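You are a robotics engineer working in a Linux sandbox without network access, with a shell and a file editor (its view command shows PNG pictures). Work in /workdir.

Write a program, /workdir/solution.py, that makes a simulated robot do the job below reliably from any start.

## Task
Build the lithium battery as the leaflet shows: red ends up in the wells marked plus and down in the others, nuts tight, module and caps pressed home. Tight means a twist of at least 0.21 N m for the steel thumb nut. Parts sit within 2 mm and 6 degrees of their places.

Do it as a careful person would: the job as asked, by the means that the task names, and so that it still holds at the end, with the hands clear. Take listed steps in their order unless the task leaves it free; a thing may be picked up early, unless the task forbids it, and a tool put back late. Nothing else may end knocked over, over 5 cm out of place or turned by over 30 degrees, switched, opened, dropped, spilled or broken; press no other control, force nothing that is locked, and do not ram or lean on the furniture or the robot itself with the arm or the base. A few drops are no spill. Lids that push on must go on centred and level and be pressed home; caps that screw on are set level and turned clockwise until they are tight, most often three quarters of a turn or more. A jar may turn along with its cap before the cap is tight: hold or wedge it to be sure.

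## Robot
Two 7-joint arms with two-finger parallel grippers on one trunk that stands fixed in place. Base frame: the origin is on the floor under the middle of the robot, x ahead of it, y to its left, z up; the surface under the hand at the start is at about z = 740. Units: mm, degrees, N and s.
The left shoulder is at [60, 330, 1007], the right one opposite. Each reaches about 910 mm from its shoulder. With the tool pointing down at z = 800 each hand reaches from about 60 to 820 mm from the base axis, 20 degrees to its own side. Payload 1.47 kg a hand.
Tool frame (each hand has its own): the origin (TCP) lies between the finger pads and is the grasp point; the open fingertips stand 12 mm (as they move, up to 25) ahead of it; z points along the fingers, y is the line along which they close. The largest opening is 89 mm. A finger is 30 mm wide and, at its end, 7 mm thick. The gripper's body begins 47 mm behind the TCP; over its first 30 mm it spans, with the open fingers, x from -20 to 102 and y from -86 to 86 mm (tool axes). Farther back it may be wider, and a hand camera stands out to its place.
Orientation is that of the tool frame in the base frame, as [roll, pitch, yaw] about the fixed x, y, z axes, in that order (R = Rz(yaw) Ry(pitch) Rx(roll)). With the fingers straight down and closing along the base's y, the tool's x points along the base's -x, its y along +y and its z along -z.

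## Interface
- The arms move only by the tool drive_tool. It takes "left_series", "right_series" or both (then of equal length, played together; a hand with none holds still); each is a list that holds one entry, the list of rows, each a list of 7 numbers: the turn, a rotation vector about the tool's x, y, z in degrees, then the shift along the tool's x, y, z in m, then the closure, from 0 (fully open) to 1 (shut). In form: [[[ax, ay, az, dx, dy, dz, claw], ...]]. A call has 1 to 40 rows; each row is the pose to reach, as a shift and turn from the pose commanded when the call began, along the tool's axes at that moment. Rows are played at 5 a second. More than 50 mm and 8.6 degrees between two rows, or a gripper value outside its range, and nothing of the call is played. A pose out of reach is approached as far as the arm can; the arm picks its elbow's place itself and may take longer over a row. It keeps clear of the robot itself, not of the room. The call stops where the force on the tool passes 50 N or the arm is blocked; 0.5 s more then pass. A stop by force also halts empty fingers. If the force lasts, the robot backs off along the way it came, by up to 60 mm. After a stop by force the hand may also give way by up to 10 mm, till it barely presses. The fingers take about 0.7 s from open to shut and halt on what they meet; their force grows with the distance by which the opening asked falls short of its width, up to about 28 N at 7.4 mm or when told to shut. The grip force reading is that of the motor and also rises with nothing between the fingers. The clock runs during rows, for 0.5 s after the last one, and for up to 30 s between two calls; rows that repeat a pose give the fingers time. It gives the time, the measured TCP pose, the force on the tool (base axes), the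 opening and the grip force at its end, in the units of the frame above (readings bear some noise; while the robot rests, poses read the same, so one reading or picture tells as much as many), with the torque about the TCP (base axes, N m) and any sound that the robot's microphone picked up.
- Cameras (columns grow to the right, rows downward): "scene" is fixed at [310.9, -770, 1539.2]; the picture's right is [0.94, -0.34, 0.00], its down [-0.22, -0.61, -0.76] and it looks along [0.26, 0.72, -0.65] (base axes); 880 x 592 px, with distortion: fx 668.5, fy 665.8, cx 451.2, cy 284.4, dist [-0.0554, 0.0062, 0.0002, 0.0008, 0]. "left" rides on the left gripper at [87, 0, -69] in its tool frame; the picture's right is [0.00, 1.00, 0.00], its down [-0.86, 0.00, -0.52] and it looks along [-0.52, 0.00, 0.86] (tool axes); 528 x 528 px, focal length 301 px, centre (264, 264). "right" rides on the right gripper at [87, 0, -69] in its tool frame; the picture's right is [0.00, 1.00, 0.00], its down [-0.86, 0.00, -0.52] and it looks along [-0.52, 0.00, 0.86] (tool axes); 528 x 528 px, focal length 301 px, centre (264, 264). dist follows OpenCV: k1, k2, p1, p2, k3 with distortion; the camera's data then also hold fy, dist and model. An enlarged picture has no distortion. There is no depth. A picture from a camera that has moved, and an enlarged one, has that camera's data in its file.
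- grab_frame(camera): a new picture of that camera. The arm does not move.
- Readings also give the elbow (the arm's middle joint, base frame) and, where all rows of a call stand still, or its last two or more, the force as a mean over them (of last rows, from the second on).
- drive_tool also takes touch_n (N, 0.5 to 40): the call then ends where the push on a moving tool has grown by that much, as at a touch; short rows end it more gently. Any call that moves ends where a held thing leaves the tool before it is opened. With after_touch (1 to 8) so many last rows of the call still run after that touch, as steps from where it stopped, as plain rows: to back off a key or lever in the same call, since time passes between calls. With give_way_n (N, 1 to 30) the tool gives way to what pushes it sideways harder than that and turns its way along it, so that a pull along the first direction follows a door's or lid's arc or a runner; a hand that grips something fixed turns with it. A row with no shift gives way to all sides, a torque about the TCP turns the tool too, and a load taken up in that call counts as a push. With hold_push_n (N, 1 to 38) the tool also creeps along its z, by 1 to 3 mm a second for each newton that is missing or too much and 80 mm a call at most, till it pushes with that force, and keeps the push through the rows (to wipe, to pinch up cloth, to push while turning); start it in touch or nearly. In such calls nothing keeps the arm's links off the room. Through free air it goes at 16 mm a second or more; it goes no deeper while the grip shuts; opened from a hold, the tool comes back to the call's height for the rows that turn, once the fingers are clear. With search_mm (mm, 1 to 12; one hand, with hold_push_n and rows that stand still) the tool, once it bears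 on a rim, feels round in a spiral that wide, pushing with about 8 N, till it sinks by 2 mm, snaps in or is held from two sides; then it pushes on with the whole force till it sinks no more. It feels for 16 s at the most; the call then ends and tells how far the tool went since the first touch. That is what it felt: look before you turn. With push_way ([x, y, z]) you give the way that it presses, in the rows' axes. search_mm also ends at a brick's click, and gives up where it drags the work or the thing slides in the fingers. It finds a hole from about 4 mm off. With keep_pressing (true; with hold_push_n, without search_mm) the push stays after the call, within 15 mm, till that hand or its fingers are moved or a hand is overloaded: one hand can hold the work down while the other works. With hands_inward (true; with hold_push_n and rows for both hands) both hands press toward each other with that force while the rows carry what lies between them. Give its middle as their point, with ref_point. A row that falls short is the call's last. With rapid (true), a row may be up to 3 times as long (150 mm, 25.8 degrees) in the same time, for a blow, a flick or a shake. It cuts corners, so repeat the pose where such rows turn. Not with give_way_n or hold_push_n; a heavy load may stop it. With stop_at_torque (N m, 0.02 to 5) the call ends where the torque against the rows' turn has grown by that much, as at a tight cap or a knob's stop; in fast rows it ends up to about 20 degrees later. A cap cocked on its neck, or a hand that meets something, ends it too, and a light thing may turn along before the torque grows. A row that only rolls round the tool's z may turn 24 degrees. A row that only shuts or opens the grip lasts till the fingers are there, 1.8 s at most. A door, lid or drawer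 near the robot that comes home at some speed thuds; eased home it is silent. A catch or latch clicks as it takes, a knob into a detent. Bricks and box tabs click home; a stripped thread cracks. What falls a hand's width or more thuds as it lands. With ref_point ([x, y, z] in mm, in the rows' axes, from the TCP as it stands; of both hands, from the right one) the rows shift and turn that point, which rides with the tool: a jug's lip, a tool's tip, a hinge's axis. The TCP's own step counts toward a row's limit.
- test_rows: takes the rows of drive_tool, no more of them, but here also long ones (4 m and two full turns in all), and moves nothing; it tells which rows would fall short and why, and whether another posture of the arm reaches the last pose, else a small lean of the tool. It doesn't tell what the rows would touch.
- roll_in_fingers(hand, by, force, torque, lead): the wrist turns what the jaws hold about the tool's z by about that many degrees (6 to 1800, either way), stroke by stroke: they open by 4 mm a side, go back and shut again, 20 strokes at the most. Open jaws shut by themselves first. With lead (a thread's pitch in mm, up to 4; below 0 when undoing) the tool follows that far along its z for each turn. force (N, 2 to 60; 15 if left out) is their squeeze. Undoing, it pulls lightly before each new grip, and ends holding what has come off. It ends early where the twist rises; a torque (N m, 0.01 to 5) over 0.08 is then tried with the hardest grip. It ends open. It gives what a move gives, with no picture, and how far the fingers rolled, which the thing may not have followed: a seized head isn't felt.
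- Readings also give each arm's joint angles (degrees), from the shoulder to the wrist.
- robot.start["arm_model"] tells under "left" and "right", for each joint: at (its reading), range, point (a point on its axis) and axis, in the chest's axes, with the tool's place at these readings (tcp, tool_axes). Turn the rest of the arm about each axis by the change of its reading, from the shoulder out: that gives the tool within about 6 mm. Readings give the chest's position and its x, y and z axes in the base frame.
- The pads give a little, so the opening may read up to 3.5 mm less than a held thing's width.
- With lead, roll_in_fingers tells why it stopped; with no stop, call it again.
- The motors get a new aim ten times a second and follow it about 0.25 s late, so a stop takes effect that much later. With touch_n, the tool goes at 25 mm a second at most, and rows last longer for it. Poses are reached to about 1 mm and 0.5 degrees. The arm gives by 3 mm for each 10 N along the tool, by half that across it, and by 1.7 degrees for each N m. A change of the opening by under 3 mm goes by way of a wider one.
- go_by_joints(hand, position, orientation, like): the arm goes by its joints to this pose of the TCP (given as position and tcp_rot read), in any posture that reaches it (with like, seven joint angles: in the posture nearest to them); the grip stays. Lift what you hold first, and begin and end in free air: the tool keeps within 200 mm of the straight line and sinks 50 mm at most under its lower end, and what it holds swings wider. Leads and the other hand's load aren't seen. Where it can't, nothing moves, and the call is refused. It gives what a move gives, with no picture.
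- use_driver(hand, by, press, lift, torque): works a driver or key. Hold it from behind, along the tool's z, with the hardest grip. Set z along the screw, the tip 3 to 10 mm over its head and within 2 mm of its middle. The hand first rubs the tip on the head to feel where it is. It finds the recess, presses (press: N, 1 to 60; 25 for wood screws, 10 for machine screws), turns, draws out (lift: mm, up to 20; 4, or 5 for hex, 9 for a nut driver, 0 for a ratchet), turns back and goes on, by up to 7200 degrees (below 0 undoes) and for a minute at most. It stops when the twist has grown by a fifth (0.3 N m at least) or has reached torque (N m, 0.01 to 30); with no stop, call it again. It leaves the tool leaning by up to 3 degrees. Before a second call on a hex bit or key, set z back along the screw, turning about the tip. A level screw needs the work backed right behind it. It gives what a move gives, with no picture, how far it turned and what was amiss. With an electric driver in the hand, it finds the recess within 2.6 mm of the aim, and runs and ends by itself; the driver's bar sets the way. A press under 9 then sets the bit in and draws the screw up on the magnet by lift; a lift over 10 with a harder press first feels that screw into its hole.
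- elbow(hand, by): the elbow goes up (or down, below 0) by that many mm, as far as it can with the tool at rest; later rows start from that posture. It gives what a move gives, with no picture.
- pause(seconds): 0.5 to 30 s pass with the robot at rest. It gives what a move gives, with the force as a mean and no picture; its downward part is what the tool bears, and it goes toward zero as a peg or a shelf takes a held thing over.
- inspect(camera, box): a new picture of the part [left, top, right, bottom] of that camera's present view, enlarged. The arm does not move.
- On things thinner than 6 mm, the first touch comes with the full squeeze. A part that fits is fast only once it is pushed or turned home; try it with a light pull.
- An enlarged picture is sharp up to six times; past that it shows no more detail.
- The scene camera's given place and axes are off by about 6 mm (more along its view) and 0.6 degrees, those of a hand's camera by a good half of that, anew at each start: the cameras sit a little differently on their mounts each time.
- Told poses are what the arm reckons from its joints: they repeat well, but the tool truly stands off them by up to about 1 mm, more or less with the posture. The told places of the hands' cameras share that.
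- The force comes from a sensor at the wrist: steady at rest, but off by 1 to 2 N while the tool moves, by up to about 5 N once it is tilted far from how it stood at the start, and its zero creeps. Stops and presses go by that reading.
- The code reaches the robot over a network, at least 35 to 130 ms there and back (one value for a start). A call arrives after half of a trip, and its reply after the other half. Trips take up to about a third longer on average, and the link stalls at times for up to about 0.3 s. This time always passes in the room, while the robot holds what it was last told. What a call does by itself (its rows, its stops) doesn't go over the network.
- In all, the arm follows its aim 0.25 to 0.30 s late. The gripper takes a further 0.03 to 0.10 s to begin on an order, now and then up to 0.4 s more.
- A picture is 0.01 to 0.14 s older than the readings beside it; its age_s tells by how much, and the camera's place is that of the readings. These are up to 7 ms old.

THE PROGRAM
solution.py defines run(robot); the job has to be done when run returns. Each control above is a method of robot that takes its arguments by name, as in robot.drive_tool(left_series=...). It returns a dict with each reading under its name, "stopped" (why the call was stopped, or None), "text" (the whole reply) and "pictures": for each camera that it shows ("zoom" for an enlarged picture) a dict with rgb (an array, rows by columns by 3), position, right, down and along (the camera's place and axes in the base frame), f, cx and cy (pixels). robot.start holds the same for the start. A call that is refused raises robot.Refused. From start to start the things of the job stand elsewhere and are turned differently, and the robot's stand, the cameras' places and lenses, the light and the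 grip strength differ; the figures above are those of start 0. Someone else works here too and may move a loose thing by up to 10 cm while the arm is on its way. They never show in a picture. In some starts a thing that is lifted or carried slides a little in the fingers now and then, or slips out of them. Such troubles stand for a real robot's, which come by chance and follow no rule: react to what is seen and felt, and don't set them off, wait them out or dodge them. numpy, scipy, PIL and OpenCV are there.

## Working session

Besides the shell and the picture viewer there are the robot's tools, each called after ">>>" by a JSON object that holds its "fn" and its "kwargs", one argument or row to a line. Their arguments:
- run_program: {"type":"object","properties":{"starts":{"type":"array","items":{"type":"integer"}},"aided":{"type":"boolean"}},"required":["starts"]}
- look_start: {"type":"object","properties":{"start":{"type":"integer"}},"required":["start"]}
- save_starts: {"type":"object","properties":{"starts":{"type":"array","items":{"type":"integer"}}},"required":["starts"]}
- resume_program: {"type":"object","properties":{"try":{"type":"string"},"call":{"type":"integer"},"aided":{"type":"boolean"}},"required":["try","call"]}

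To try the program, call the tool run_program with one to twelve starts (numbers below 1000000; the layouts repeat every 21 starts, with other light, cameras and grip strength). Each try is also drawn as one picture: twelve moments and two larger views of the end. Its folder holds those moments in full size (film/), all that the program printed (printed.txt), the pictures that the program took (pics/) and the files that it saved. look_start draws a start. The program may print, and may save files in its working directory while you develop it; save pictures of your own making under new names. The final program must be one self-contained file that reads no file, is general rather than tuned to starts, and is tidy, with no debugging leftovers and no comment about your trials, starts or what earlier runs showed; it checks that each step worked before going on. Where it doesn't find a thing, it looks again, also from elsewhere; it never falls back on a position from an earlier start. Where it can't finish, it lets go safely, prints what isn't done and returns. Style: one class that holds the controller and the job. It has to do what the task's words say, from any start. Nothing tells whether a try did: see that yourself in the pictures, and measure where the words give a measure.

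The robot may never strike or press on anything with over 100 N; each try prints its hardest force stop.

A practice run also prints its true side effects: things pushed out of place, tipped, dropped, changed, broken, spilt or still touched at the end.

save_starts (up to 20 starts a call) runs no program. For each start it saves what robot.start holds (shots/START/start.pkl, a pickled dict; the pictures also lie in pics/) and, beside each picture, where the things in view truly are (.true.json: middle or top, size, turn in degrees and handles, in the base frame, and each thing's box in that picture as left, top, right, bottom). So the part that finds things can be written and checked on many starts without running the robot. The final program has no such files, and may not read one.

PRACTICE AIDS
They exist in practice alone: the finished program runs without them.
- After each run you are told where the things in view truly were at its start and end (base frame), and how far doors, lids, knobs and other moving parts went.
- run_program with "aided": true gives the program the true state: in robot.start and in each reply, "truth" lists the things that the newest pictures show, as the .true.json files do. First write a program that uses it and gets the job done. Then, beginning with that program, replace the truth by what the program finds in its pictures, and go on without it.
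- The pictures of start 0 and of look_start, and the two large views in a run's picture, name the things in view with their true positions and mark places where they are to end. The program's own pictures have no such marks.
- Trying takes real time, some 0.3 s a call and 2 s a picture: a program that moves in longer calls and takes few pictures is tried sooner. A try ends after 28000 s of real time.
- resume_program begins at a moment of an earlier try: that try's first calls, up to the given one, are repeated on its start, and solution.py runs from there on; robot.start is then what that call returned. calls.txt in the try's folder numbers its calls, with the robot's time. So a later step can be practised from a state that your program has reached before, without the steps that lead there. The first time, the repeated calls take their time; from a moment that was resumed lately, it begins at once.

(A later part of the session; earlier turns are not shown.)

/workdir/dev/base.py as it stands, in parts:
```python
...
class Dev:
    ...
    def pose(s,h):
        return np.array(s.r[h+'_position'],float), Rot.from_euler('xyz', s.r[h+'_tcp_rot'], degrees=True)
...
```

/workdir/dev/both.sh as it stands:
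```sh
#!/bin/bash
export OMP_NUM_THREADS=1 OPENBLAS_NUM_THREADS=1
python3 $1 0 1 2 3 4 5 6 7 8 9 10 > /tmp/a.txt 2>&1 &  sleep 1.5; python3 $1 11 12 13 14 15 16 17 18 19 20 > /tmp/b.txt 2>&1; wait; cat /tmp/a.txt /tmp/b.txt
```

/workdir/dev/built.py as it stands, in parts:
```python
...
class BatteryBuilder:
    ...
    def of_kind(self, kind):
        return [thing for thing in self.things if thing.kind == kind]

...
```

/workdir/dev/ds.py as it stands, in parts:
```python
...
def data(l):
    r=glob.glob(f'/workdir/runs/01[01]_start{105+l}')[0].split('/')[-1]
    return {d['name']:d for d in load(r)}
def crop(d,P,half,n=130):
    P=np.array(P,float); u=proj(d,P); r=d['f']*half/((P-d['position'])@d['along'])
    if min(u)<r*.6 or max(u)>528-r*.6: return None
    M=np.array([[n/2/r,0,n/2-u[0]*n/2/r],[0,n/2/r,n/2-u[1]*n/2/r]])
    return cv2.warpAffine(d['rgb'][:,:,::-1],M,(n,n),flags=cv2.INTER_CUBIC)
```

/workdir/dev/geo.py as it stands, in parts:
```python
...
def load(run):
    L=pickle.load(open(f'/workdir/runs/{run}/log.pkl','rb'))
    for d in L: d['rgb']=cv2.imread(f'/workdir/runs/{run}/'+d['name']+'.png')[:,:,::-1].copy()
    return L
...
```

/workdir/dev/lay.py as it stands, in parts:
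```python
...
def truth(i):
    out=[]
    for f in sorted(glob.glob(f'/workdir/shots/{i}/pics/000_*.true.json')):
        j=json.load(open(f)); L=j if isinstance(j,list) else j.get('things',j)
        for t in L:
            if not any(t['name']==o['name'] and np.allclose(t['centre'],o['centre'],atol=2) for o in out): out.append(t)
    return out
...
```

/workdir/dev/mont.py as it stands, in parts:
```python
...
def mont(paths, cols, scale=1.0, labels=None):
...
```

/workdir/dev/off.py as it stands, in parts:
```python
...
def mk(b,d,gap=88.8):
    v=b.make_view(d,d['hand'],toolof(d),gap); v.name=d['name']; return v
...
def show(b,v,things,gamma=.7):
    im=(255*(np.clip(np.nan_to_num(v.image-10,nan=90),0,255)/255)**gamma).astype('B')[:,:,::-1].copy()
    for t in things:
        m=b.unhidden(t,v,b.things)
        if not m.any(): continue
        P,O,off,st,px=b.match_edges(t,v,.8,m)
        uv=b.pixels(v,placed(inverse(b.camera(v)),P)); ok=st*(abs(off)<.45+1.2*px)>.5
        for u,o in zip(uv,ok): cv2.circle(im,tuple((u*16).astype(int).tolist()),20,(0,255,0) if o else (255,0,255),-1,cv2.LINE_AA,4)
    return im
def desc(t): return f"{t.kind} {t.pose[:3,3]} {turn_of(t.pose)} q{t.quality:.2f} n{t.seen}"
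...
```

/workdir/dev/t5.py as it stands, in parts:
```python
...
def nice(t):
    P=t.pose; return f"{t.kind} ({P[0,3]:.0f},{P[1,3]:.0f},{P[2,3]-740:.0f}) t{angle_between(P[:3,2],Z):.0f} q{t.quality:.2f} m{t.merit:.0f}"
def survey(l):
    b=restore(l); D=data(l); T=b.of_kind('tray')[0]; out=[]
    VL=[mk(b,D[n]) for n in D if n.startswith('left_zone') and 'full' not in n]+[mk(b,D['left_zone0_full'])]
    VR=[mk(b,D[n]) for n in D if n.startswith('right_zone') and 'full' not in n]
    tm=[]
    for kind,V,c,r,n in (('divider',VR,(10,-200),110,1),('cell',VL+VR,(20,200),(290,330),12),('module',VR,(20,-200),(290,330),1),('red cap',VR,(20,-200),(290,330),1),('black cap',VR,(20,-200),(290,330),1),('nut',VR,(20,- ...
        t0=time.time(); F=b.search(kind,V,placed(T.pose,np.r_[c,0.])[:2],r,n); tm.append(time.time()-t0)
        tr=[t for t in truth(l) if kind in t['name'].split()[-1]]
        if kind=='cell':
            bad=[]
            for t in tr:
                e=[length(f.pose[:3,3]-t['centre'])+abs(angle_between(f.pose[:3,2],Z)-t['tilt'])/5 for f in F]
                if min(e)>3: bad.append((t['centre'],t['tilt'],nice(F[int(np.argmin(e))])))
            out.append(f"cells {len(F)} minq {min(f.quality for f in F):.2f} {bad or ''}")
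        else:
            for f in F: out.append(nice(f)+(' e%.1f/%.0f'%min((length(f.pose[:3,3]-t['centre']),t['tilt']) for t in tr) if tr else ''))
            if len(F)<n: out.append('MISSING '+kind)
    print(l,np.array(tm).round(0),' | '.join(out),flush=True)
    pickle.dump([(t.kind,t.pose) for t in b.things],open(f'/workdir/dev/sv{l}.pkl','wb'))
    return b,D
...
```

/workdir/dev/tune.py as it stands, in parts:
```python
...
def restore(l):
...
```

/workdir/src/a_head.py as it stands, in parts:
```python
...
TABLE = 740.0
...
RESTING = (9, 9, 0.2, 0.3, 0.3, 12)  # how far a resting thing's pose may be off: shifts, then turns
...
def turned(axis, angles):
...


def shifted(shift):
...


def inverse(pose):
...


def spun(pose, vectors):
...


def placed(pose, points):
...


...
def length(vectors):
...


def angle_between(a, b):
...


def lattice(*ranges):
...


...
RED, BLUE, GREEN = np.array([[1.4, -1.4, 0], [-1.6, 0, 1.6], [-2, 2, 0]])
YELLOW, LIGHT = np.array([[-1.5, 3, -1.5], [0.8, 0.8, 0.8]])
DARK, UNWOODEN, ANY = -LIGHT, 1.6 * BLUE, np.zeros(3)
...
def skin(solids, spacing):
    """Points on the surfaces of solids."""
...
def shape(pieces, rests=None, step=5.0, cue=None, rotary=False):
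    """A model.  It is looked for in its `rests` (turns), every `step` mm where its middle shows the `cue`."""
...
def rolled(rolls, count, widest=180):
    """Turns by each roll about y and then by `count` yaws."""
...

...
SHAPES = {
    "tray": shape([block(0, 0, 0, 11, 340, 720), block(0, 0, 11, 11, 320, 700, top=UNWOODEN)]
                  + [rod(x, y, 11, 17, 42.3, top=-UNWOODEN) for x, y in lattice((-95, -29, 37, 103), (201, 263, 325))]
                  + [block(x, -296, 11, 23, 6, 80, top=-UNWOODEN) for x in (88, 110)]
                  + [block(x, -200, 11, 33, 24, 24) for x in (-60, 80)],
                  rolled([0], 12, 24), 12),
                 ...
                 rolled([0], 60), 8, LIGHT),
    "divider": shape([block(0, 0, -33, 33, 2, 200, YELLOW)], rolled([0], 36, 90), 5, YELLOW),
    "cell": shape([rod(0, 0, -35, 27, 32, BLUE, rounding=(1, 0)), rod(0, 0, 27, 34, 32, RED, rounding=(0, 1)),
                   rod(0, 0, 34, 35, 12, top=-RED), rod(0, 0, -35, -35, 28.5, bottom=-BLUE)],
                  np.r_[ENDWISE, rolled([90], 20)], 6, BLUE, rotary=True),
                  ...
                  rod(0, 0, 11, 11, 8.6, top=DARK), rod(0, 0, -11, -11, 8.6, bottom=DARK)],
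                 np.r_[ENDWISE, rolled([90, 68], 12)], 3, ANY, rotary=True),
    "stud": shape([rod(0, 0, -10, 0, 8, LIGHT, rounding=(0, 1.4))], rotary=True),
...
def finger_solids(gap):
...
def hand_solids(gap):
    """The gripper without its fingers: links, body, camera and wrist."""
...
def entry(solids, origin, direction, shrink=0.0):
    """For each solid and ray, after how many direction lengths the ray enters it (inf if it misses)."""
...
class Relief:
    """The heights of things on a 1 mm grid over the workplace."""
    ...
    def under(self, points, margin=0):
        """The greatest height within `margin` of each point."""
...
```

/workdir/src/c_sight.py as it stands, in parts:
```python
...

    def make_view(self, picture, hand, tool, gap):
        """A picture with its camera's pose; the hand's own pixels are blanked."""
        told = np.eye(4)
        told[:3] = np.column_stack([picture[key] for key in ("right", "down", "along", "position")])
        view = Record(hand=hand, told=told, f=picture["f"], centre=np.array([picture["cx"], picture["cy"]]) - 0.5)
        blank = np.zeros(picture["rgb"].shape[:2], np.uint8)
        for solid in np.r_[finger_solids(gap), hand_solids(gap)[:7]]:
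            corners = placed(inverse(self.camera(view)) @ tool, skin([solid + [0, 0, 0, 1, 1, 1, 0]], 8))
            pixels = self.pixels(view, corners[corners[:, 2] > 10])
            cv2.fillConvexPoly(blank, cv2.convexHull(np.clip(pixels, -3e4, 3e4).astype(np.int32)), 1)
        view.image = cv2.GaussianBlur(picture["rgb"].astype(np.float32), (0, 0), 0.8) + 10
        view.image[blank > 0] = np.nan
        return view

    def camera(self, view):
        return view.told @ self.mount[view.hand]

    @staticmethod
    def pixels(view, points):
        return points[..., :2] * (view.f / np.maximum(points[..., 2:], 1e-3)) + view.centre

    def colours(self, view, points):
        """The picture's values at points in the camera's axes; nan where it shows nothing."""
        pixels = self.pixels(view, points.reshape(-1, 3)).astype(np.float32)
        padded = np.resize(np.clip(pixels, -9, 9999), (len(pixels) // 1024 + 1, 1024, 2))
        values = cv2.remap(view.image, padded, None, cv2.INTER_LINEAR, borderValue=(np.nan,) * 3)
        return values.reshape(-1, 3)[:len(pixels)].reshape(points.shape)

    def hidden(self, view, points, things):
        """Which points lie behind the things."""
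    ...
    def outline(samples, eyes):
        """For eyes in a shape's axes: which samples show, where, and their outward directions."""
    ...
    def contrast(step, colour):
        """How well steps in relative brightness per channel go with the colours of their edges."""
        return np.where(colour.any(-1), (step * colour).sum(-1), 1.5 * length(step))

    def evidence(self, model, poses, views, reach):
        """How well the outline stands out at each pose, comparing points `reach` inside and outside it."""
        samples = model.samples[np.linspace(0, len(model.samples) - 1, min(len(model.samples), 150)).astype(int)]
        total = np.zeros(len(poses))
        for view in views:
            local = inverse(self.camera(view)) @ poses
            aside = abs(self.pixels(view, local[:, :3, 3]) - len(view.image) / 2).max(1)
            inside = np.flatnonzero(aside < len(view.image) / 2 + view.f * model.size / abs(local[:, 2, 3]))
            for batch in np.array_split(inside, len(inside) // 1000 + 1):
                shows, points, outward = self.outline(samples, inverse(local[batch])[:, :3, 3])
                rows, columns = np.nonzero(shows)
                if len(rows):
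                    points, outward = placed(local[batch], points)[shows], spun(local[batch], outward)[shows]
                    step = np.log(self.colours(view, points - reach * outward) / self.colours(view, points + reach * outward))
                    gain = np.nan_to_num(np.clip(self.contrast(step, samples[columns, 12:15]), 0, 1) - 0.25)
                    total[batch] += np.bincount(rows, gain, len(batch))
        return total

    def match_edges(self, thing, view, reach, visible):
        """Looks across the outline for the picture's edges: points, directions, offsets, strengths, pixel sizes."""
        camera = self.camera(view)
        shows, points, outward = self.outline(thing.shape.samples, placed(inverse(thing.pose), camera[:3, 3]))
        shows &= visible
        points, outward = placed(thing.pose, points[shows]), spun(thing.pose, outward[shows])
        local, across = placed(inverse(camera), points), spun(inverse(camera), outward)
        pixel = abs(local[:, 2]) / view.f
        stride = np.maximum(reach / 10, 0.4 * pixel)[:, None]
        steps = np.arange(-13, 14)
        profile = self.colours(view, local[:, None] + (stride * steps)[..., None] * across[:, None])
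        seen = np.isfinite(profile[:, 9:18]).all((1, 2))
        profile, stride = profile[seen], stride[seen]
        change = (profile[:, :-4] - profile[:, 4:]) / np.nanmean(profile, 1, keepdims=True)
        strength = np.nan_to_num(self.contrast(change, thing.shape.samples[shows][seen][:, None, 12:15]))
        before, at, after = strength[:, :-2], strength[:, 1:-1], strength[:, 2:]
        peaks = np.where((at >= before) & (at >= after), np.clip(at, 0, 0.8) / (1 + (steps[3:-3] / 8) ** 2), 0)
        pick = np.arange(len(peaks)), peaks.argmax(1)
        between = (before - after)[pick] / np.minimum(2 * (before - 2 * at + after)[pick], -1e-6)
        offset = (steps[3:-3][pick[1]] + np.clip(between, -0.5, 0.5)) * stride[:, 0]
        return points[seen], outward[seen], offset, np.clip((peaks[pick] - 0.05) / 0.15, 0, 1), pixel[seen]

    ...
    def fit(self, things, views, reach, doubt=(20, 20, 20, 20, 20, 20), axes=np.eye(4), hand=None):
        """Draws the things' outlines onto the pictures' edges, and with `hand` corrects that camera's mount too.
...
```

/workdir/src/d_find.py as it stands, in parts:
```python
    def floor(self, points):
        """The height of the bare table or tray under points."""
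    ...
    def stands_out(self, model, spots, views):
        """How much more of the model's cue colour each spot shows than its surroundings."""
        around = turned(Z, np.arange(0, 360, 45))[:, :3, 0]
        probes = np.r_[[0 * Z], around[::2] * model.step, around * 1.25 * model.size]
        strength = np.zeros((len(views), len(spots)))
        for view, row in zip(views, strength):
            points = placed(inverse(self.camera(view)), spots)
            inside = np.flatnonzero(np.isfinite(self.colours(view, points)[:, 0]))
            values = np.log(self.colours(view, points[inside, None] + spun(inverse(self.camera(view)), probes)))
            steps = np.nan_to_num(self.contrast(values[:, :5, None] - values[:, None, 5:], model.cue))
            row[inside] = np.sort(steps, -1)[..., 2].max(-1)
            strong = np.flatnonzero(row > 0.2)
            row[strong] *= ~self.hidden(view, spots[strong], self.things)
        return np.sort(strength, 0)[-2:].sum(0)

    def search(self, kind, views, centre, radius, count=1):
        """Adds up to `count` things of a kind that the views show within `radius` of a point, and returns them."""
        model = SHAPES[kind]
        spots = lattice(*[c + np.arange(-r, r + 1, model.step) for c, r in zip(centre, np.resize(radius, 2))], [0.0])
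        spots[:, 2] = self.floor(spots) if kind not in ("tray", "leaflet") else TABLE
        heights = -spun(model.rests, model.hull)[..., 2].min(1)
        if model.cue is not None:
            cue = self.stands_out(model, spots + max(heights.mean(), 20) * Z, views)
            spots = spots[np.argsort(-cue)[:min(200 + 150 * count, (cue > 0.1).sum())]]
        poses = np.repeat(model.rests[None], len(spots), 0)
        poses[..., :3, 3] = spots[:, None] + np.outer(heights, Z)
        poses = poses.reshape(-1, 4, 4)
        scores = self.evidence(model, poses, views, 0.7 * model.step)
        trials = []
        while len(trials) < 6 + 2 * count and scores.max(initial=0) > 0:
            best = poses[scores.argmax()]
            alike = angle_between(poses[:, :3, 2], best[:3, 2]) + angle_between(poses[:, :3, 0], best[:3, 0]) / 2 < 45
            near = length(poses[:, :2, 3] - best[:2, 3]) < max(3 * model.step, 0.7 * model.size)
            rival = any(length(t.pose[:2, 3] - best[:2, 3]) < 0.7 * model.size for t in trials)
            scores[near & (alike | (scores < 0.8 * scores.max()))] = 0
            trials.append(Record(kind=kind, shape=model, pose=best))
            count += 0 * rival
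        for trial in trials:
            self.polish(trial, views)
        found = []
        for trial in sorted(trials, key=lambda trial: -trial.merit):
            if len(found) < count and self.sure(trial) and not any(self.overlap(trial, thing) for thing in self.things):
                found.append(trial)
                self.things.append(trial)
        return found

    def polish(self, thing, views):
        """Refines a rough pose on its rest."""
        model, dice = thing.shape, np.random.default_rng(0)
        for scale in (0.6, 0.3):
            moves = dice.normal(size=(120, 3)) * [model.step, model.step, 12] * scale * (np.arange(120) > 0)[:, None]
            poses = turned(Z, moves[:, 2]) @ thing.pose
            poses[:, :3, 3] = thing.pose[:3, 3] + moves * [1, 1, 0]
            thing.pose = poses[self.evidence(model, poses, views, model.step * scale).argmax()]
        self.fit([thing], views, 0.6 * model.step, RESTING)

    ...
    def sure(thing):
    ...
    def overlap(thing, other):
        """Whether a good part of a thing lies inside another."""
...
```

View /workdir/view/a.png

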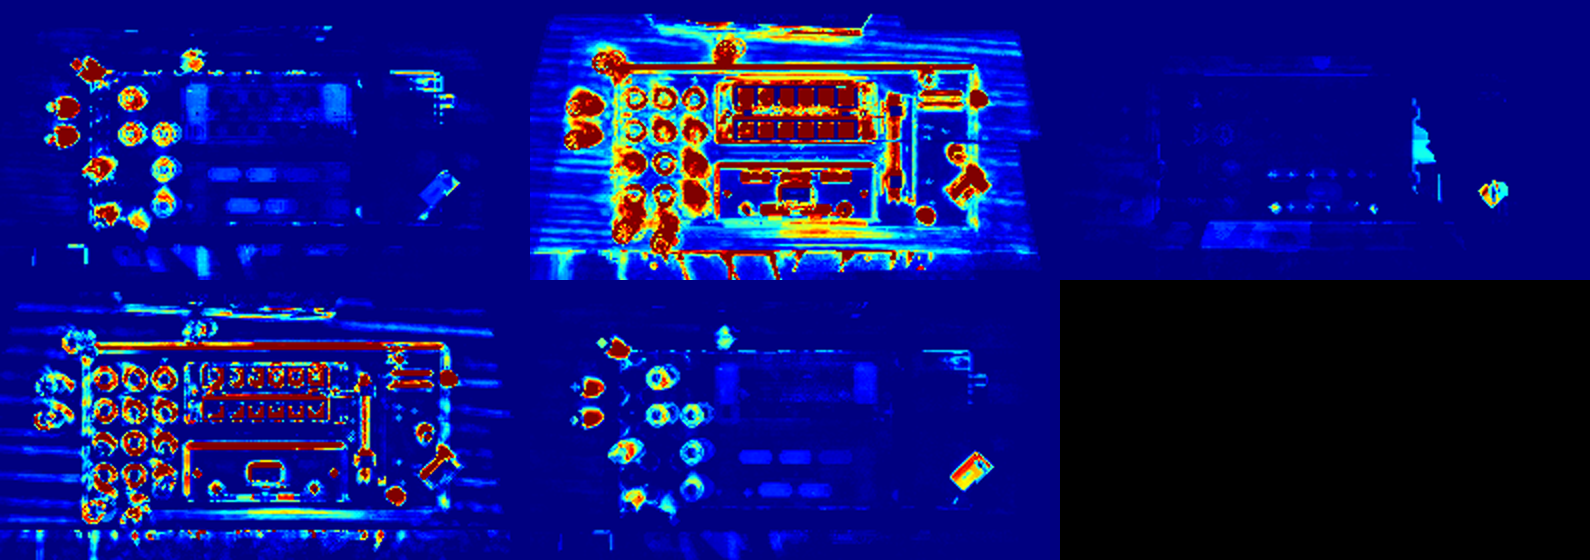

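```bash
cd /workdir && python3 - <<'E'
s=open('src/c_sight.py').read()
a=s.index('    def evidence('); b=s.index('    def match_edges(')
s=s[:a]+'''    def evidence(self, model, turns, spots, views, reach):
        """How well the outline stands out for each spot and turn, comparing points `reach` inside and outside it."""
        samples = model.samples[np.linspace(0, len(model.samples) - 1, min(len(model.samples), 160)).astype(int)]
        total, tiles = np.zeros((len(spots), len(turns))), (spots[:, :2] // 60) @ [1, 1000]
        for view in views:
            back = inverse(self.camera(view))
            centres, local = placed(back, spots).astype(np.float32), back @ turns
            local[:, :3, 3] -= back[:3, 3]
            aside = abs(self.pixels(view, centres) - len(view.image) / 2).max(1)
            inside = aside < len(view.image) / 2 + view.f * model.size / abs(centres[:, 2])
            for tile in np.unique(tiles[inside]):
                batch = np.flatnonzero(inside & (tiles == tile))
                shows, points, outward = self.outline(samples, inverse(shifted(centres[batch].mean(0)) @ local)[:, :3, 3])
                rows, columns = np.nonzero(shows)
                points, outward = placed(local, points)[shows], spun(local, outward)[shows]
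                inner, outer = (self.colours(view, centres[batch, None] + np.float32(points + side * outward))
                                for side in (-reach, reach))
                gain = np.clip(self.contrast(inner - outer, samples[columns, 12:15]), 0, 1) - 0.25
                total[batch] += np.nan_to_num(gain) @ np.eye(len(turns), dtype=np.float32)[rows]
        return total

'''+s[b:]
s=s.replace('''view.image = cv2.GaussianBlur(picture["rgb"].astype(np.float32), (0, 0), 0.8) + 10''','''view.image = np.log(cv2.GaussianBlur(picture["rgb"].astype(np.float32), (0, 0), 0.8) + 10)''')
s=s.replace('''profile = self.colours(view, local[:, None] + (stride * steps)[..., None] * across[:, None])''','''profile = np.exp(self.colours(view, local[:, None] + (stride * steps)[..., None] * across[:, None]))''')
s=s.replace('''"""The picture's values at points''','''"""The picture's log RGB at points''')
s=s.replace('''        return np.where(colour.any(-1), (step * colour).sum(-1), 1.5 * length(step))''','''        along = np.einsum("...i,...i", step, np.float32(colour))
        if colour.any(-1).all():
            return along
        return np.where(colour.any(-1), along, 1.5 * np.sqrt(np.einsum("...i,...i", step, step)))''')
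s=s.replace('''centre=np.array([picture["cx"], picture["cy"]]) - 0.5)''','''centre=np.float32([picture["cx"], picture["cy"]]) - 0.5)''')
s=s.replace('f=picture["f"],','f=float(picture["f"]),')
open('src/c_sight.py','w').write(s)
s=open('src/d_find.py').read()
s=s.replace('''np.log(self.colours(view, points[inside, None] + spun(inverse(self.camera(view)), probes)))''','''self.colours(view, points[inside, None] + spun(inverse(self.camera(view)), probes))''')
a=s.index('    def search('); b=s.index('    @staticmethod\n    def sure')
s=s[:a]+'''    def search(self, kind, views, centre, radius, count=1):
        """Adds up to `count` things of a kind that the views show within `radius` of a point, and returns them."""
        model = SHAPES[kind]
        spots = lattice(*[c + np.arange(-r, r + 1, model.step) for c, r in zip(centre, np.resize(radius, 2))], [0.0])
        spots[:, 2] = self.floor(spots) if kind not in ("tray", "leaflet") else TABLE
        turns = model.rests.copy()
        turns[:, 2, 3] = -spun(turns, model.hull)[..., 2].min(1)
        if model.cue is not None:
            spots = spots[Relief(self.things).under(spots) < spots[:, 2] + 12.5]
            spots = spots[self.stands_out(model, spots + turns[:, 2, 3].mean() * Z, views) > 0.25]
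        scores, trials = self.evidence(model, turns, spots, views, 0.7 * model.step), []
        for _ in range(4 + 2 * count):
            if scores.max(initial=0) <= 0:
                break
            near = np.flatnonzero(length(spots - spots[scores.max(1).argmax()]) < 0.5 * model.size + 2 * model.step)
            rivals, least = scores[near], 0.6 * scores.max()
            scores[near] = 0
            for _ in range(4):
                spot, turn = np.unravel_index(rivals.argmax(), rivals.shape)
                if rivals[spot, turn] > least:
                    trials.append(self.polish(kind, shifted(spots[near[spot]]) @ turns[turn], views))
                axes = [2] if model.rotary else [0, 2]
                alike = angle_between(turns[:, :3].mT[:, axes], turns[turn, :3].T[axes]).max(1) < 32
                rivals[np.ix_(spots[near, 2] == spots[near[spot], 2], alike)] = 0
        found = []
        for trial in sorted(trials, key=lambda trial: -trial.merit):
            if len(found) < count and self.sure(trial) and not any(self.overlap(trial, thing) for thing in self.things):
                found.append(trial)
                self.things.append(trial)
        return found

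    def polish(self, kind, pose, views):
        """Refines a rough pose on its rest."""
        model = SHAPES[kind]
        spots = pose[:3, 3] + lattice(*[np.linspace(-0.6, 0.6, 5) * model.step] * 2, [0])
        turns = turned(Z, np.linspace(-1, 1, 7) * np.degrees(1.2 * model.step / model.size)) @ shifted(-pose[:3, 3]) @ pose
        scores = self.evidence(model, turns, spots, views, 0.4 * model.step)
        spot, turn = np.unravel_index(scores.argmax(), scores.shape)
        thing = Record(kind=kind, shape=model, pose=shifted(spots[spot]) @ turns[turn])
        self.fit([thing], views, 0.6 * model.step, RESTING)
        return thing

'''+s[b:]
open('src/d_find.py','w').write(s)
s=open('src/a_head.py').read()
s=s.replace("rolled([0], 36, 90), 5, YELLOW)","rolled([0], 60, 90), 5)")
open('src/a_head.py','w').write(s)
s=open('dev/off.py').read()
s=s.replace("np.nan_to_num(v.image-10,nan=90)","np.nan_to_num(np.exp(v.image)-10,nan=90)")
open('dev/off.py','w').write(s)
s=open('dev/t5.py').read()
s=s.replace("if min(e)>3: bad.append((t['centre'],t['tilt'],nice(F[int(np.argmin(e))])))","if min(e)>3: bad.append((t['tilt'],round(float(min(e)),1)))")
s=s.replace('''f"{t.kind} ({P[0,3]:.0f}''','''f"{t.kind[:3]}({P[0,3]:.0f}''').replace(' q{t.quality:.2f} m{t.merit:.0f}',' q{t.quality:.1f}')
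s=s.replace("            for f in F: out.append(","            for f in F: out.append(f'div q{f.quality:.1f} e{length(f.pose[:3,3]-tr[0][\"centre\"]):.0f}' if kind=='divider' else ")
open('dev/t5.py','w').write(s)
E
dev/both.sh dev/t5.py
```

```text
0 [4. 1. 1. 1. 1. 6.] div q1.0 e1 | cells 9 minq 0.68 [(180, 140.2), (180, 89.7), (180, 62.9)] | mod(318,-262,16) t36 q0.8 | red(721,-171,10) t180 q0.9 | bla(533,-311,21) t0 q1.0 | nut(527,-52,24) t90 q0.4 e289.0/0 | nut(527,-97,24) t90 q0.4 e254.6/0
1 [4. 1. 1. 1. 1. 6.] div q0.9 e1 | cells 11 minq 0.33 [(180, 45.2), (180, 65.0)] | mod(668,-385,27) t36 q0.6 | red(460,-354,21) t0 q0.9 | bla(320,-95,10) t0 q0.8 | nut(528,-94,24) t90 q0.4 e223.6/0 | nut(528,-53,24) t90 q0.4 e258.8/0
2 [4. 1. 1. 1. 1. 6.] div q1.0 e1 | cells 9 minq 0.74 [(180, 139.9), (180, 89.3), (180, 62.7)] | mod(653,-272,18) t0 q0.9 | red(447,-383,21) t0 q1.0 | bla(625,-201,21) t180 q0.7 | MISSING nut
3 [4. 1. 1. 1. 1. 6.] div q1.0 e1 | cells 9 minq 0.76 [(180, 127.5), (180, 89.2), (180, 62.1)] | mod(630,-340,15) t90 q1.0 | red(554,-239,21) t0 q1.0 | bla(253,-346,21) t0 q1.0 | nut(370,-450,11) t180 q0.9 e0.7/180 | nut(567,-256,24) t68 q0.4 e161.2/0
4 [4. 1. 1. 1. 1. 7.] div q0.9 e0 | cells 10 minq 0.31 [(180, 134.4), (180, 89.3), (180, 61.1)] | mod(651,-419,18) t0 q0.9 | red(455,-301,21) t0 q1.0 | bla(669,-273,21) t0 q1.0 | nut(410,-286,22) t0 q1.0 e0.3/0 | MISSING nut
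5 [4. 1. 1. 1. 1. 7.] div q1.0 e1 | cells 10 minq 0.33 [(180, 110.5), (180, 89.2), (180, 60.7)] | MISSING module | red(645,-305,21) t0 q1.0 | bla(649,-255,21) t0 q1.0 | nut(665,-266,24) t90 q0.4 e185.6/90 | MISSING nut
6 [4. 1. 1. 1. 1. 7.] div q1.0 e1 | cells 9 minq 0.68 [(180, 141.9), (180, 91.9), (180, 63.3)] | mod(622,-343,29) t0 q0.7 | red(322,-469,10) t0 q0.9 | bla(432,-478,10) t0 q0.9 | nut(477,-143,24) t90 q0.4 e174.7/0 | nut(477,-185,24) t90 q0.4 e156.4/0
7 [4. 2. 1. 1. 1. 8.] div q0.9 e1 | cells 9 minq 0.80 [(180, 141.3), (180, 91.8), (180, 62.8)] | mod(791,-393,18) t0 q0.5 | red(509,-447,21) t0 q1.0 | bla(512,-375,21) t0 q1.0 | nut(627,-103,24) t90 q0.4 e238.1/0 | nut(627,-185,24) t90 q0.4 e180.5/0
8 [4. 1. 1. 1. 1. 8.] div q0.8 e1 | cells 9 minq 0.67 [(180, 111.2), (180, 90.7), (180, 62.1)] | mod(613,-178,16) t36 q0.6 | red(332,-324,21) t0 q1.0 | bla(246,-341,21) t0 q1.0 | nut(263,-262,22) t0 q1.0 e0.3/0 | nut(405,-457,11) t0 q0.9 e0.4/0
9 [5. 2. 1. 1. 1. 8.] div q0.9 e2 | cells 9 minq 0.67 [(180, 140.5), (180, 90.2), (180, 62.6)] | mod(549,-338,29) t0 q0.4 | red(427,-353,21) t0 q1.0 | bla(671,-307,21) t180 q0.7 | nut(689,-235,11) t0 q0.9 e2.3/0 | nut(382,-411,11) t0 q1.0 e2.1/0
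10 [5. 2. 1. 1. 1. 7.] div q0.9 e1 | cells 10 minq 0.77 [(180, 130.6), (180, 64.6)] | mod(712,-377,16) t36 q0.9 | red(536,-339,21) t0 q1.0 | bla(487,-466,10) t0 q1.0 | nut(370,-289,22) t0 q1.0 e1.4/0 | nut(525,-143,24) t90 q0.4 e213.2/0
11 [4. 1. 1. 1. 1. 6.] div q1.0 e1 | cells 9 minq 0.80 [(180, 138.1), (180, 88.8), (180, 60.5)] | mod(598,-280,27) t36 q0.9 | red(695,-173,10) t90 q0.8 | bla(341,-273,21) t0 q1.0 | nut(525,-52,24) t90 q0.4 e348.3/0 | MISSING nut
12 [4. 1. 1. 1. 1. 6.] div q0.9 e2 | cells 11 minq 0.32 [(180, 45.7), (180, 63.9)] | mod(431,-385,29) t0 q0.7 | red(374,-302,21) t0 q0.8 | bla(613,-407,10) t90 q0.8 | MISSING nut
13 [4. 1. 1. 1. 1. 6.] div q0.9 e1 | cells 11 minq 0.31 [(180, 43.8), (180, 67.1), (180, 3.0)] | mod(695,-220,27) t36 q0.9 | red(593,-374,10) t90 q0.8 | bla(808,-198,10) t180 q0.7 | nut(627,-266,22) t0 q1.0 e0.5/0 | nut(689,-201,24) t68 q0.5 e89.1/0
14 [4. 1. 1. 1. 1. 7.] div q1.0 e1 | cells 10 minq 0.30 [(180, 44.9), (180, 89.5), (180, 61.2)] | mod(460,-410,15) t90 q0.3 | red(576,-214,21) t0 q1.0 | bla(554,-339,21) t0 q0.9 | nut(403,-419,13) t90 q0.5 e9.1/90 | MISSING nut
15 [4. 1. 1. 1. 1. 7.] div q0.9 e2 | cells 8 minq 0.65 [(180, 141.0), (180, 90.2), (180, 63.5), (180, 67.8)] | mod(803,-96,18) t0 q0.7 | red(469,-343,21) t0 q1.0 | bla(663,-325,21) t0 q1.0 | MISSING nut
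16 [4. 1. 1. 1. 1. 7.] div q0.9 e1 | cells 9 minq 0.65 [(180, 99.0), (180, 91.4), (180, 63.6)] | mod(404,-352,29) t0 q0.7 | red(580,-110,21) t0 q1.0 | bla(383,-457,10) t0 q0.9 | nut(292,-416,11) t0 q0.9 e1.2/0 | nut(229,-152,11) t0 q0.9 e1.3/0
17 [4. 1. 1. 1. 1. 7.] div q0.9 e1 | cells 10 minq 0.33 [(180, 96.0), (180, 91.4), (180, 62.3)] | mod(649,-464,8) t180 q0.9 | red(738,-270,21) t0 q1.0 | bla(549,-461,10) t90 q0.6 | nut(626,-136,24) t90 q0.4 e169.8/0 | nut(626,-94,24) t90 q0.4 e172.8/0
18 [4. 1. 1. 1. 1. 7.] div q0.9 e1 | cells 10 minq 0.55 [(180, 123.3), (180, 66.3)] | mod(606,-248,29) t0 q0.6 | red(695,-150,10) t0 q1.0 | bla(677,-56,21) t180 q0.7 | nut(516,-367,13) t90 q0.8 e1.5/90 | nut(708,-191,11) t0 q0.9 e1.0/0
19 [4. 1. 1. 1. 1. 8.] div q1.0 e1 | cells 9 minq 0.71 [(0, 3.3), (180, 141.4), (180, 3.5), (180, 90.4), (180, 3.2), (180, 64.2), (0, 3.5)] | mod(753,-287,18) t0 q0.8 | red(740,-141,10) t0 q0.9 | bla(435,-253,21) t0 q1.0 | nut(739,-259,13) t90 q0.4 e101.7/0 | MISSING nut
20 [5. 2. 1. 1. 1. 8.] div q1.0 e1 | cells 9 minq 0.68 [(180, 131.2), (180, 91.2), (180, 63.5)] | mod(685,-253,26) t90 q0.4 | red(411,-193,21) t0 q1.0 | bla(421,-242,21) t0 q1.0 | nut(422,-139,22) t0 q1.0 e1.4/0 | MISSING nut
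```

```bash
cd /workdir && cat > dev/t7.py <<'E'
from tune import *
ims=[]
for l in (2,12,15):
    b=restore(l); D=data(l); T=b.of_kind('tray')[0]
    VL=[mk(b,D[n]) for n in D if n.startswith('left_zone') and 'full' not in n]+[mk(b,D['left_zone0_full'])]
    VR=[mk(b,D[n]) for n in D if n.startswith('right_zone') and 'full' not in n]
    for t in truth(l):
        k=t['name'].split()[-1]
        if k=='nut' or (k=='cell' and t['tilt']==180 and l==2):
            V=VR if k=='nut' else VL+VR; m=SHAPES[k]; c=np.array(t['centre'])
            R=turned(Y,t['tilt'])[None] if t['tilt'] in (0,180) else m.rests[2:]
            e=b.evidence(m,R,c[None],V,.7*m.step)[0]; p=b.polish(k,shifted(c)@R[e.argmax()],V)
            print(l,k,c,t['tilt'],'cue %.2f ev %.1f'%(b.stands_out(m,c[None],V)[0],e.max()),desc(p),'m%.0f'%p.merit,[b.overlap(p,o) for o in b.things])
            if k=='nut':
                for v in V:
                    d=dict(D[v.name]); d['rgb']=show(b,v,[p])[:,:,::-1]; c2=crop(d,c,28,200)
                    if c2 is not None: ims.append(c2)
cv2.imwrite('/workdir/view/a.png',mont(ims,8))
E
python3 dev/t7.py
```

```text
2 cell [365. 112. 786.] 180 cue 1.47 ev -15.8 cell [361.8  112.   786.01] [-16.81 179.2   -0.01] q0.57 n210 m35 [np.False_, np.False_, np.False_, np.False_]
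2 cell [431. 236. 786.] 180 cue 2.38 ev 5.9 cell [428.32 236.74 786.02] [ 11.21 179.64   0.02] q0.74 n210 m71 [np.False_, np.False_, np.False_, np.False_]
2 cell [431. 112. 786.] 180 cue 1.55 ev -13.5 cell [427.99 111.96 786.02] [  5.61 179.9   -0.  ] q0.79 n210 m82 [np.False_, np.False_, np.False_, np.False_]
2 cell [497. 174. 786.] 180 cue 1.70 ev -5.8 cell [494.62 174.69 786.01] [  5.6  179.9   -0.06] q0.79 n198 m77 [np.False_, np.False_, np.False_, np.False_]
2 cell [497. 112. 786.] 180 cue 0.98 ev -11.2 cell [494.41 111.84 786.01] [ -0.01 179.96  -0.01] q0.80 n216 m87 [np.False_, np.False_, np.False_, np.False_]
2 cell [563. 174. 786.] 180 cue 1.86 ev 7.5 cell [561.02 174.43 786.02] [   0.   -180.      0.06] q0.85 n216 m97 [np.False_, np.False_, np.False_, np.False_]
2 nut [ 417. -461.  752.] 64 cue 1.72 ev 56.8 nut [ 416.71 -460.78  751.98] [ 48.8   55.1  -72.41] q0.89 n124 m61 [np.False_, np.False_, np.False_, np.False_]
2 nut [ 612. -467.  751.] 0 cue 8.47 ev 56.8 nut [ 612.11 -466.56  750.98] [-0.01 -0.02 11.79] q0.96 n108 m61 [np.False_, np.False_, np.False_, np.False_]
12 nut [ 651. -305.  762.] 0 cue 7.15 ev 30.0 nut [ 650.71 -303.26  761.98] [ -0.    -0.01 -11.79] q0.83 n106 m45 [np.False_, np.False_, np.False_, np.False_]
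12 nut [ 499. -363.  762.] 0 cue 10.09 ev 58.6 nut [ 498.31 -361.33  762.  ] [-0.01  0.02 -7.86] q0.98 n106 m61 [np.False_, np.False_, np.False_, np.False_]
15 nut [ 508. -392.  751.] 0 cue 3.31 ev 67.9 nut [ 508.03 -389.92  751.  ] [-0.02  0.02  3.93] q0.95 n112 m61 [np.False_, np.False_, np.False_, np.False_]
15 nut [ 646. -253.  762.] 0 cue 11.40 ev 57.9 nut [ 646.77 -251.44  762.03] [ 0.01 -0.    0.  ] q0.92 n154 m81 [np.False_, np.False_, np.False_, np.False_]
```

View /workdir/view/a.png

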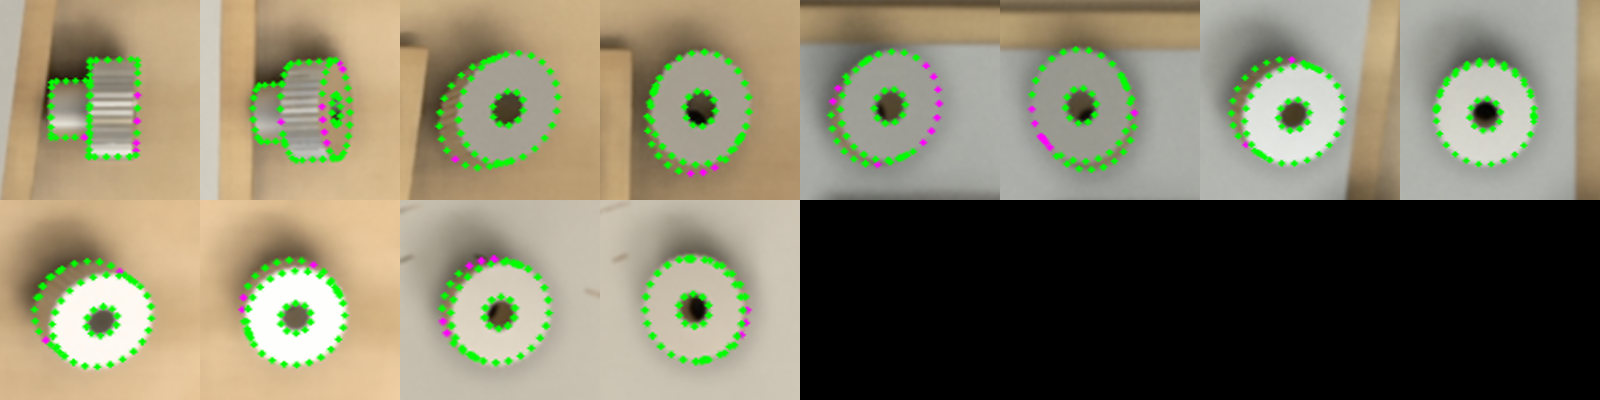

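```bash
cd /workdir && python3 - <<'E'
s=open('src/c_sight.py').read()
a=s.index('    def make_view('); b=s.index('    def camera(')
s=s[:a]+'''    def make_view(self, picture, hand, tool, gap):
        """A picture in log RGB with its camera's pose; the hand's own pixels are blanked."""
        told = np.eye(4)
        told[:3] = np.column_stack([picture[key] for key in ("right", "down", "along", "position")])
        view = Record(hand=hand, told=told, f=float(picture["f"]), centre=np.float32([picture["cx"], picture["cy"]]) - 0.5,
                      image=np.log(cv2.GaussianBlur(picture["rgb"].astype(np.float32), (0, 0), 0.8) + 10))
        solids = np.r_[finger_solids(gap), hand_solids(gap)[:7]] + [0, 0, 0, 1, 1, 1, 0]
        return self.blanked(view, [placed(tool, skin([solid], 8)) for solid in solids])

    def blanked(self, view, clouds):
        """The view without the pixels that clouds of points span."""
        blank, back = np.zeros(view.image.shape[:2], np.uint8), inverse(self.camera(view))
        for points in clouds:
            points = placed(back, points)
            pixels = np.clip(self.pixels(view, points[points[:, 2] > 10]), -3e4, 3e4)
            if len(pixels):
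                cv2.fillConvexPoly(blank, cv2.convexHull(pixels.astype(np.int32)), 1)
        return Record(**{**vars(view), "image": np.where(blank[..., None], np.float32(np.nan), view.image)})

'''+s[b:]
s=s.replace('''        total, tiles = np.zeros((len(spots), len(turns))), (spots[:, :2] // 60) @ [1, 1000]''','''        (total, count), tiles = np.zeros((2, len(spots), len(turns))), (spots[:, :2] // 80) @ [1, 1000]''')
s=s.replace('''                shows, points, outward = self.outline(samples, inverse(shifted(centres[batch].mean(0)) @ local)[:, :3, 3])
                rows, columns = np.nonzero(shows)
''','''                eyes = inverse(shifted(centres[batch].mean(0)) @ local)[:, :3, 3]
                shows, points, outward = self.outline(samples, eyes)
                eyes = eyes[np.nonzero(shows)[0]]
                shows[shows] = (entry(model.solids[:4], eyes, points[shows] - eyes, 0.5) > 1).all(0)
                rows, columns = np.nonzero(shows)
''')
s=s.replace('''                gain = np.clip(self.contrast(inner - outer, samples[columns, 12:15]), 0, 1) - 0.25
                total[batch] += np.nan_to_num(gain) @ np.eye(len(turns), dtype=np.float32)[rows]
        return total
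''','''                gain = np.clip(self.contrast(inner - outer, samples[columns, 12:15]), 0, 1)
                per_turn = np.eye(len(turns), dtype=np.float32)[rows]
                total[batch] += np.nan_to_num(gain) @ per_turn
                count[batch] += np.isfinite(gain) @ per_turn
        return total / (count + 0.4 * len(samples))
''')
open('src/c_sight.py','w').write(s)
s=open('src/d_find.py').read()
s=s.replace('''            strong = np.flatnonzero(row > 0.2)
            row[strong] *= ~self.hidden(view, spots[strong], self.things)
''','')
s=s.replace('''        if model.cue is not None:
            spots = spots[Relief(self.things).under(spots) < spots[:, 2] + 12.5]
            spots = spots[self.stands_out(model, spots + turns[:, 2, 3].mean() * Z, views) > 0.25]
        scores, trials = self.evidence(model, turns, spots, views, 0.7 * model.step), []
''','''        known = [placed(t.pose, corners) for t in self.things if t.kind != "tray" for corners in t.shape.corners]
        unexplained = [self.blanked(view, known) for view in views]
        if model.cue is not None:
            spots = spots[Relief(self.things).under(spots) < spots[:, 2] + 12.5]
            spots = spots[self.stands_out(model, spots + turns[:, 2, 3].mean() * Z, unexplained) > 0.3]
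        scores, trials = self.evidence(model, turns, spots, unexplained, 0.7 * model.step), []
''')
s=s.replace("scores.max(initial=0) <= 0:","scores.max(initial=0) < 0.1:").replace("0.6 * scores.max()","0.7 * scores.max()")
open('src/d_find.py','w').write(s)
s=open('src/a_head.py').read()
s=s.replace("28.5, bottom=-BLUE)","28.5, bottom=ANY)")
s=s.replace("rolled([90, 68], 12)], 3, ANY","rolled([90, 65], 12)], 4, ANY")
open('src/a_head.py','w').write(s)
E
dev/both.sh dev/t5.py
```

```text
0 [4. 3. 1. 0. 1. 2.] div q1.0 e1 | cells 12 minq 0.71  | mod(318,-262,16) t36 q0.8 | red(721,-171,10) t180 q0.9 | bla(533,-311,21) t0 q1.0 | nut(735,-381,11) t180 q0.9 e0.9/180 | nut(702,-282,11) t0 q0.9 e0.9/0
1 [4. 3. 1. 0. 1. 3.] div q0.9 e1 | cells 12 minq 0.64  | mod(668,-385,27) t36 q0.6 | red(460,-354,21) t0 q0.9 | bla(320,-95,10) t0 q0.8 | nut(405,-326,22) t0 q0.9 e1.1/0 | nut(618,-307,24) t90 q0.6 e40.0/0
2 [5. 3. 1. 0. 1. 2.] div q1.0 e1 | cells 12 minq 0.75  | mod(653,-272,18) t0 q0.9 | red(447,-383,21) t0 q1.0 | bla(625,-201,21) t0 q0.9 | nut(612,-467,11) t0 q1.0 e0.4/0 | nut(564,-391,24) t90 q0.6 e90.7/0
3 [4. 4. 1. 0. 1. 3.] div q1.0 e1 | cells 12 minq 0.76  | mod(630,-340,15) t90 q1.0 | red(554,-239,21) t0 q1.0 | bla(253,-346,21) t0 q1.0 | nut(370,-450,11) t180 q0.9 e0.7/180 | nut(613,-101,11) t0 q0.9 e1.3/0
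4 [5. 3. 1. 0. 1. 3.] div q0.9 e0 | cells 12 minq 0.70  | mod(651,-419,18) t0 q0.9 | red(455,-301,21) t0 q1.0 | bla(669,-273,21) t0 q1.0 | nut(410,-286,22) t0 q1.0 e0.3/0 | nut(760,-45,11) t0 q0.9 e0.2/0
5 [5. 3. 1. 0. 1. 2.] div q1.0 e1 | cells 12 minq 0.65  | mod(719,-123,16) t36 q0.9 e6.1/36 | red(645,-305,21) t0 q1.0 | bla(649,-255,21) t0 q1.0 | nut(557,-416,13) t90 q0.8 e0.9/90 | nut(465,-293,22) t0 q0.9 e1.5/0
6 [4. 3. 1. 0. 1. 2.] div q1.0 e1 | cells 12 minq 0.74  | mod(622,-343,29) t0 q0.7 | red(322,-469,10) t0 q0.9 | bla(432,-478,10) t0 q0.9 | nut(626,-236,22) t0 q0.9 e1.1/0 | nut(272,-236,13) t90 q0.6 e0.8/90
7 [4. 3. 1. 0. 1. 3.] div q0.9 e1 | cells 12 minq 0.84  | mod(793,-390,18) t0 q0.5 | red(509,-447,21) t0 q1.0 | bla(512,-375,21) t0 q1.0 | nut(774,-292,22) t0 q0.9 e0.9/0 | nut(672,-479,11) t0 q1.0 e0.9/0
8 [5. 3. 1. 0. 1. 3.] div q0.8 e1 | cells 12 minq 0.57 [(90, 5.5)] | mod(613,-178,16) t36 q0.6 | red(332,-324,21) t0 q1.0 | bla(246,-341,21) t0 q1.0 | nut(263,-262,22) t0 q1.0 e0.3/0 | nut(405,-457,11) t0 q0.9 e0.5/0
9 [5. 3. 1. 0. 1. 3.] div q0.9 e2 | cells 12 minq 0.62 [(90, 3.9)] | mod(549,-339,27) t36 q0.4 | red(427,-353,21) t0 q1.0 | bla(671,-307,21) t0 q0.9 | nut(689,-235,11) t0 q0.9 e2.3/0 | nut(382,-411,11) t0 q1.0 e2.1/0
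10 [3. 3. 1. 0. 1. 2.] div q0.9 e1 | cells 12 minq 0.82  | mod(712,-377,16) t36 q0.9 | red(536,-339,21) t0 q1.0 | bla(487,-466,10) t0 q1.0 | nut(370,-289,22) t0 q1.0 e1.4/0 | nut(414,-441,22) t0 q1.0 e1.1/0
11 [4. 3. 1. 0. 1. 2.] div q1.0 e1 | cells 12 minq 0.81  | mod(598,-280,27) t36 q0.9 | red(695,-173,10) t90 q0.8 | bla(341,-273,21) t0 q1.0 | nut(368,-363,22) t0 q1.0 e0.5/0 | nut(469,-461,11) t0 q1.0 e0.4/0
12 [4. 3. 1. 0. 1. 3.] div q0.9 e2 | cells 12 minq 0.73  | mod(431,-385,29) t0 q0.7 | red(374,-302,21) t0 q0.8 | bla(613,-407,10) t90 q0.8 | nut(498,-361,22) t0 q1.0 e1.8/0 | nut(614,-339,24) t65 q0.5 e50.3/0
13 [4. 3. 1. 0. 1. 3.] div q0.9 e1 | cells 12 minq 0.73 [(180, 3.1), (180, 3.3)] | mod(701,-238,19) t180 q0.4 | red(593,-374,10) t90 q0.8 | bla(808,-198,10) t0 q0.9 | nut(627,-266,22) t0 q1.0 e0.5/0 | nut(448,-316,22) t0 q1.0 e0.9/0
14 [4. 3. 1. 0. 1. 3.] div q1.0 e1 | cells 12 minq 0.75  | mod(452,-411,18) t0 q0.4 | red(576,-214,21) t0 q1.0 | bla(554,-339,21) t0 q0.9 | nut(594,-81,13) t65 q0.6 e4.5/70 | nut(403,-410,13) t65 q0.6 e11.8/90
15 [5. 3. 1. 0. 1. 3.] div q0.9 e2 | cells 12 minq 0.58  | mod(803,-96,18) t0 q0.7 | red(469,-343,21) t0 q1.0 | bla(663,-325,21) t0 q1.0 | nut(647,-251,22) t0 q1.0 e1.8/0 | nut(508,-390,11) t0 q0.9 e2.1/0
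16 [5. 3. 1. 0. 1. 2.] div q0.9 e1 | cells 12 minq 0.65  | mod(404,-352,29) t0 q0.7 | red(580,-110,21) t0 q1.0 | bla(383,-457,10) t0 q0.9 | nut(292,-416,11) t0 q0.9 e1.3/0 | nut(229,-152,11) t0 q0.9 e1.3/0
17 [4. 3. 1. 0. 1. 2.] div q0.9 e1 | cells 12 minq 0.73  | mod(649,-464,8) t180 q0.9 | red(738,-270,21) t0 q1.0 | bla(549,-461,10) t0 q1.0 | nut(496,-434,11) t0 q0.9 e0.9/0 | nut(795,-129,11) t0 q0.9 e0.6/0
18 [4. 3. 1. 0. 1. 3.] div q0.9 e1 | cells 12 minq 0.55 [(90, 5.4)] | mod(606,-248,29) t0 q0.6 | red(695,-150,10) t0 q1.0 | bla(677,-57,21) t0 q1.0 | nut(516,-367,13) t90 q0.8 e1.5/90 | nut(708,-191,11) t0 q0.9 e1.0/0
19 [5. 3. 1. 0. 1. 3.] div q1.0 e1 | cells 12 minq 0.56 [(0, 3.3), (180, 3.2), (180, 3.4), (180, 3.1), (180, 3.1), (0, 3.5)] | mod(753,-287,18) t0 q0.8 | red(740,-141,10) t0 q0.9 | bla(435,-253,21) t0 q1.0 | nut(613,-425,11) t0 q1.0 e0.8/0 | nut(664,-345,24) t90 q0.6 e36.4/0
20 [4. 3. 1. 0. 1. 3.] div q1.0 e1 | cells 12 minq 0.68  | mod(685,-253,26) t90 q0.4 | red(411,-193,21) t0 q1.0 | bla(421,-242,21) t0 q1.0 | nut(422,-139,22) t0 q1.0 e1.4/0 | nut(612,-180,22) t0 q0.9 e1.5/0
```

```bash
cd /workdir && cat > dev/t8.py <<'E'
from tune import *
def surveyed(l):
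    b=restore(l); b.things=[thing(*t) for t in pickle.load(open(f'/workdir/dev/sv{l}.pkl','rb'))]; return b
def overlays(b,D,t,half,n=190,k=2):
    out=[]
    for name,d in D.items():
        if name.startswith('right_zone') and 'full' not in name and crop(d,t.pose[:3,3],half*1.3) is not None:
            d=dict(d); v=mk(b,d); d['rgb']=show(b,v,[t])[:,:,::-1]; out.append((name[10],crop(d,t.pose[:3,3],half,n)))
    o={a:c for a,c in out}
    return [o.get(a,np.zeros((n,n,3),'B')) for a in '01']
if __name__=='__main__':
    ims=[]
    for l in (1,7,8,9,13,14,18,20,6,12,16,0):
        b=surveyed(l); ims+=overlays(b,data(l),b.of_kind('module')[0],50,220)
    for l,k in ((12,'black cap'),(11,'red cap'),(13,'red cap'),(1,'black cap')):
        b=surveyed(l); ims+=overlays(b,data(l),b.of_kind(k)[0],25,220)
    cv2.imwrite('/workdir/view/a.png',mont(ims,8))
E
python3 dev/t8.py
```

```text
(no output)
```

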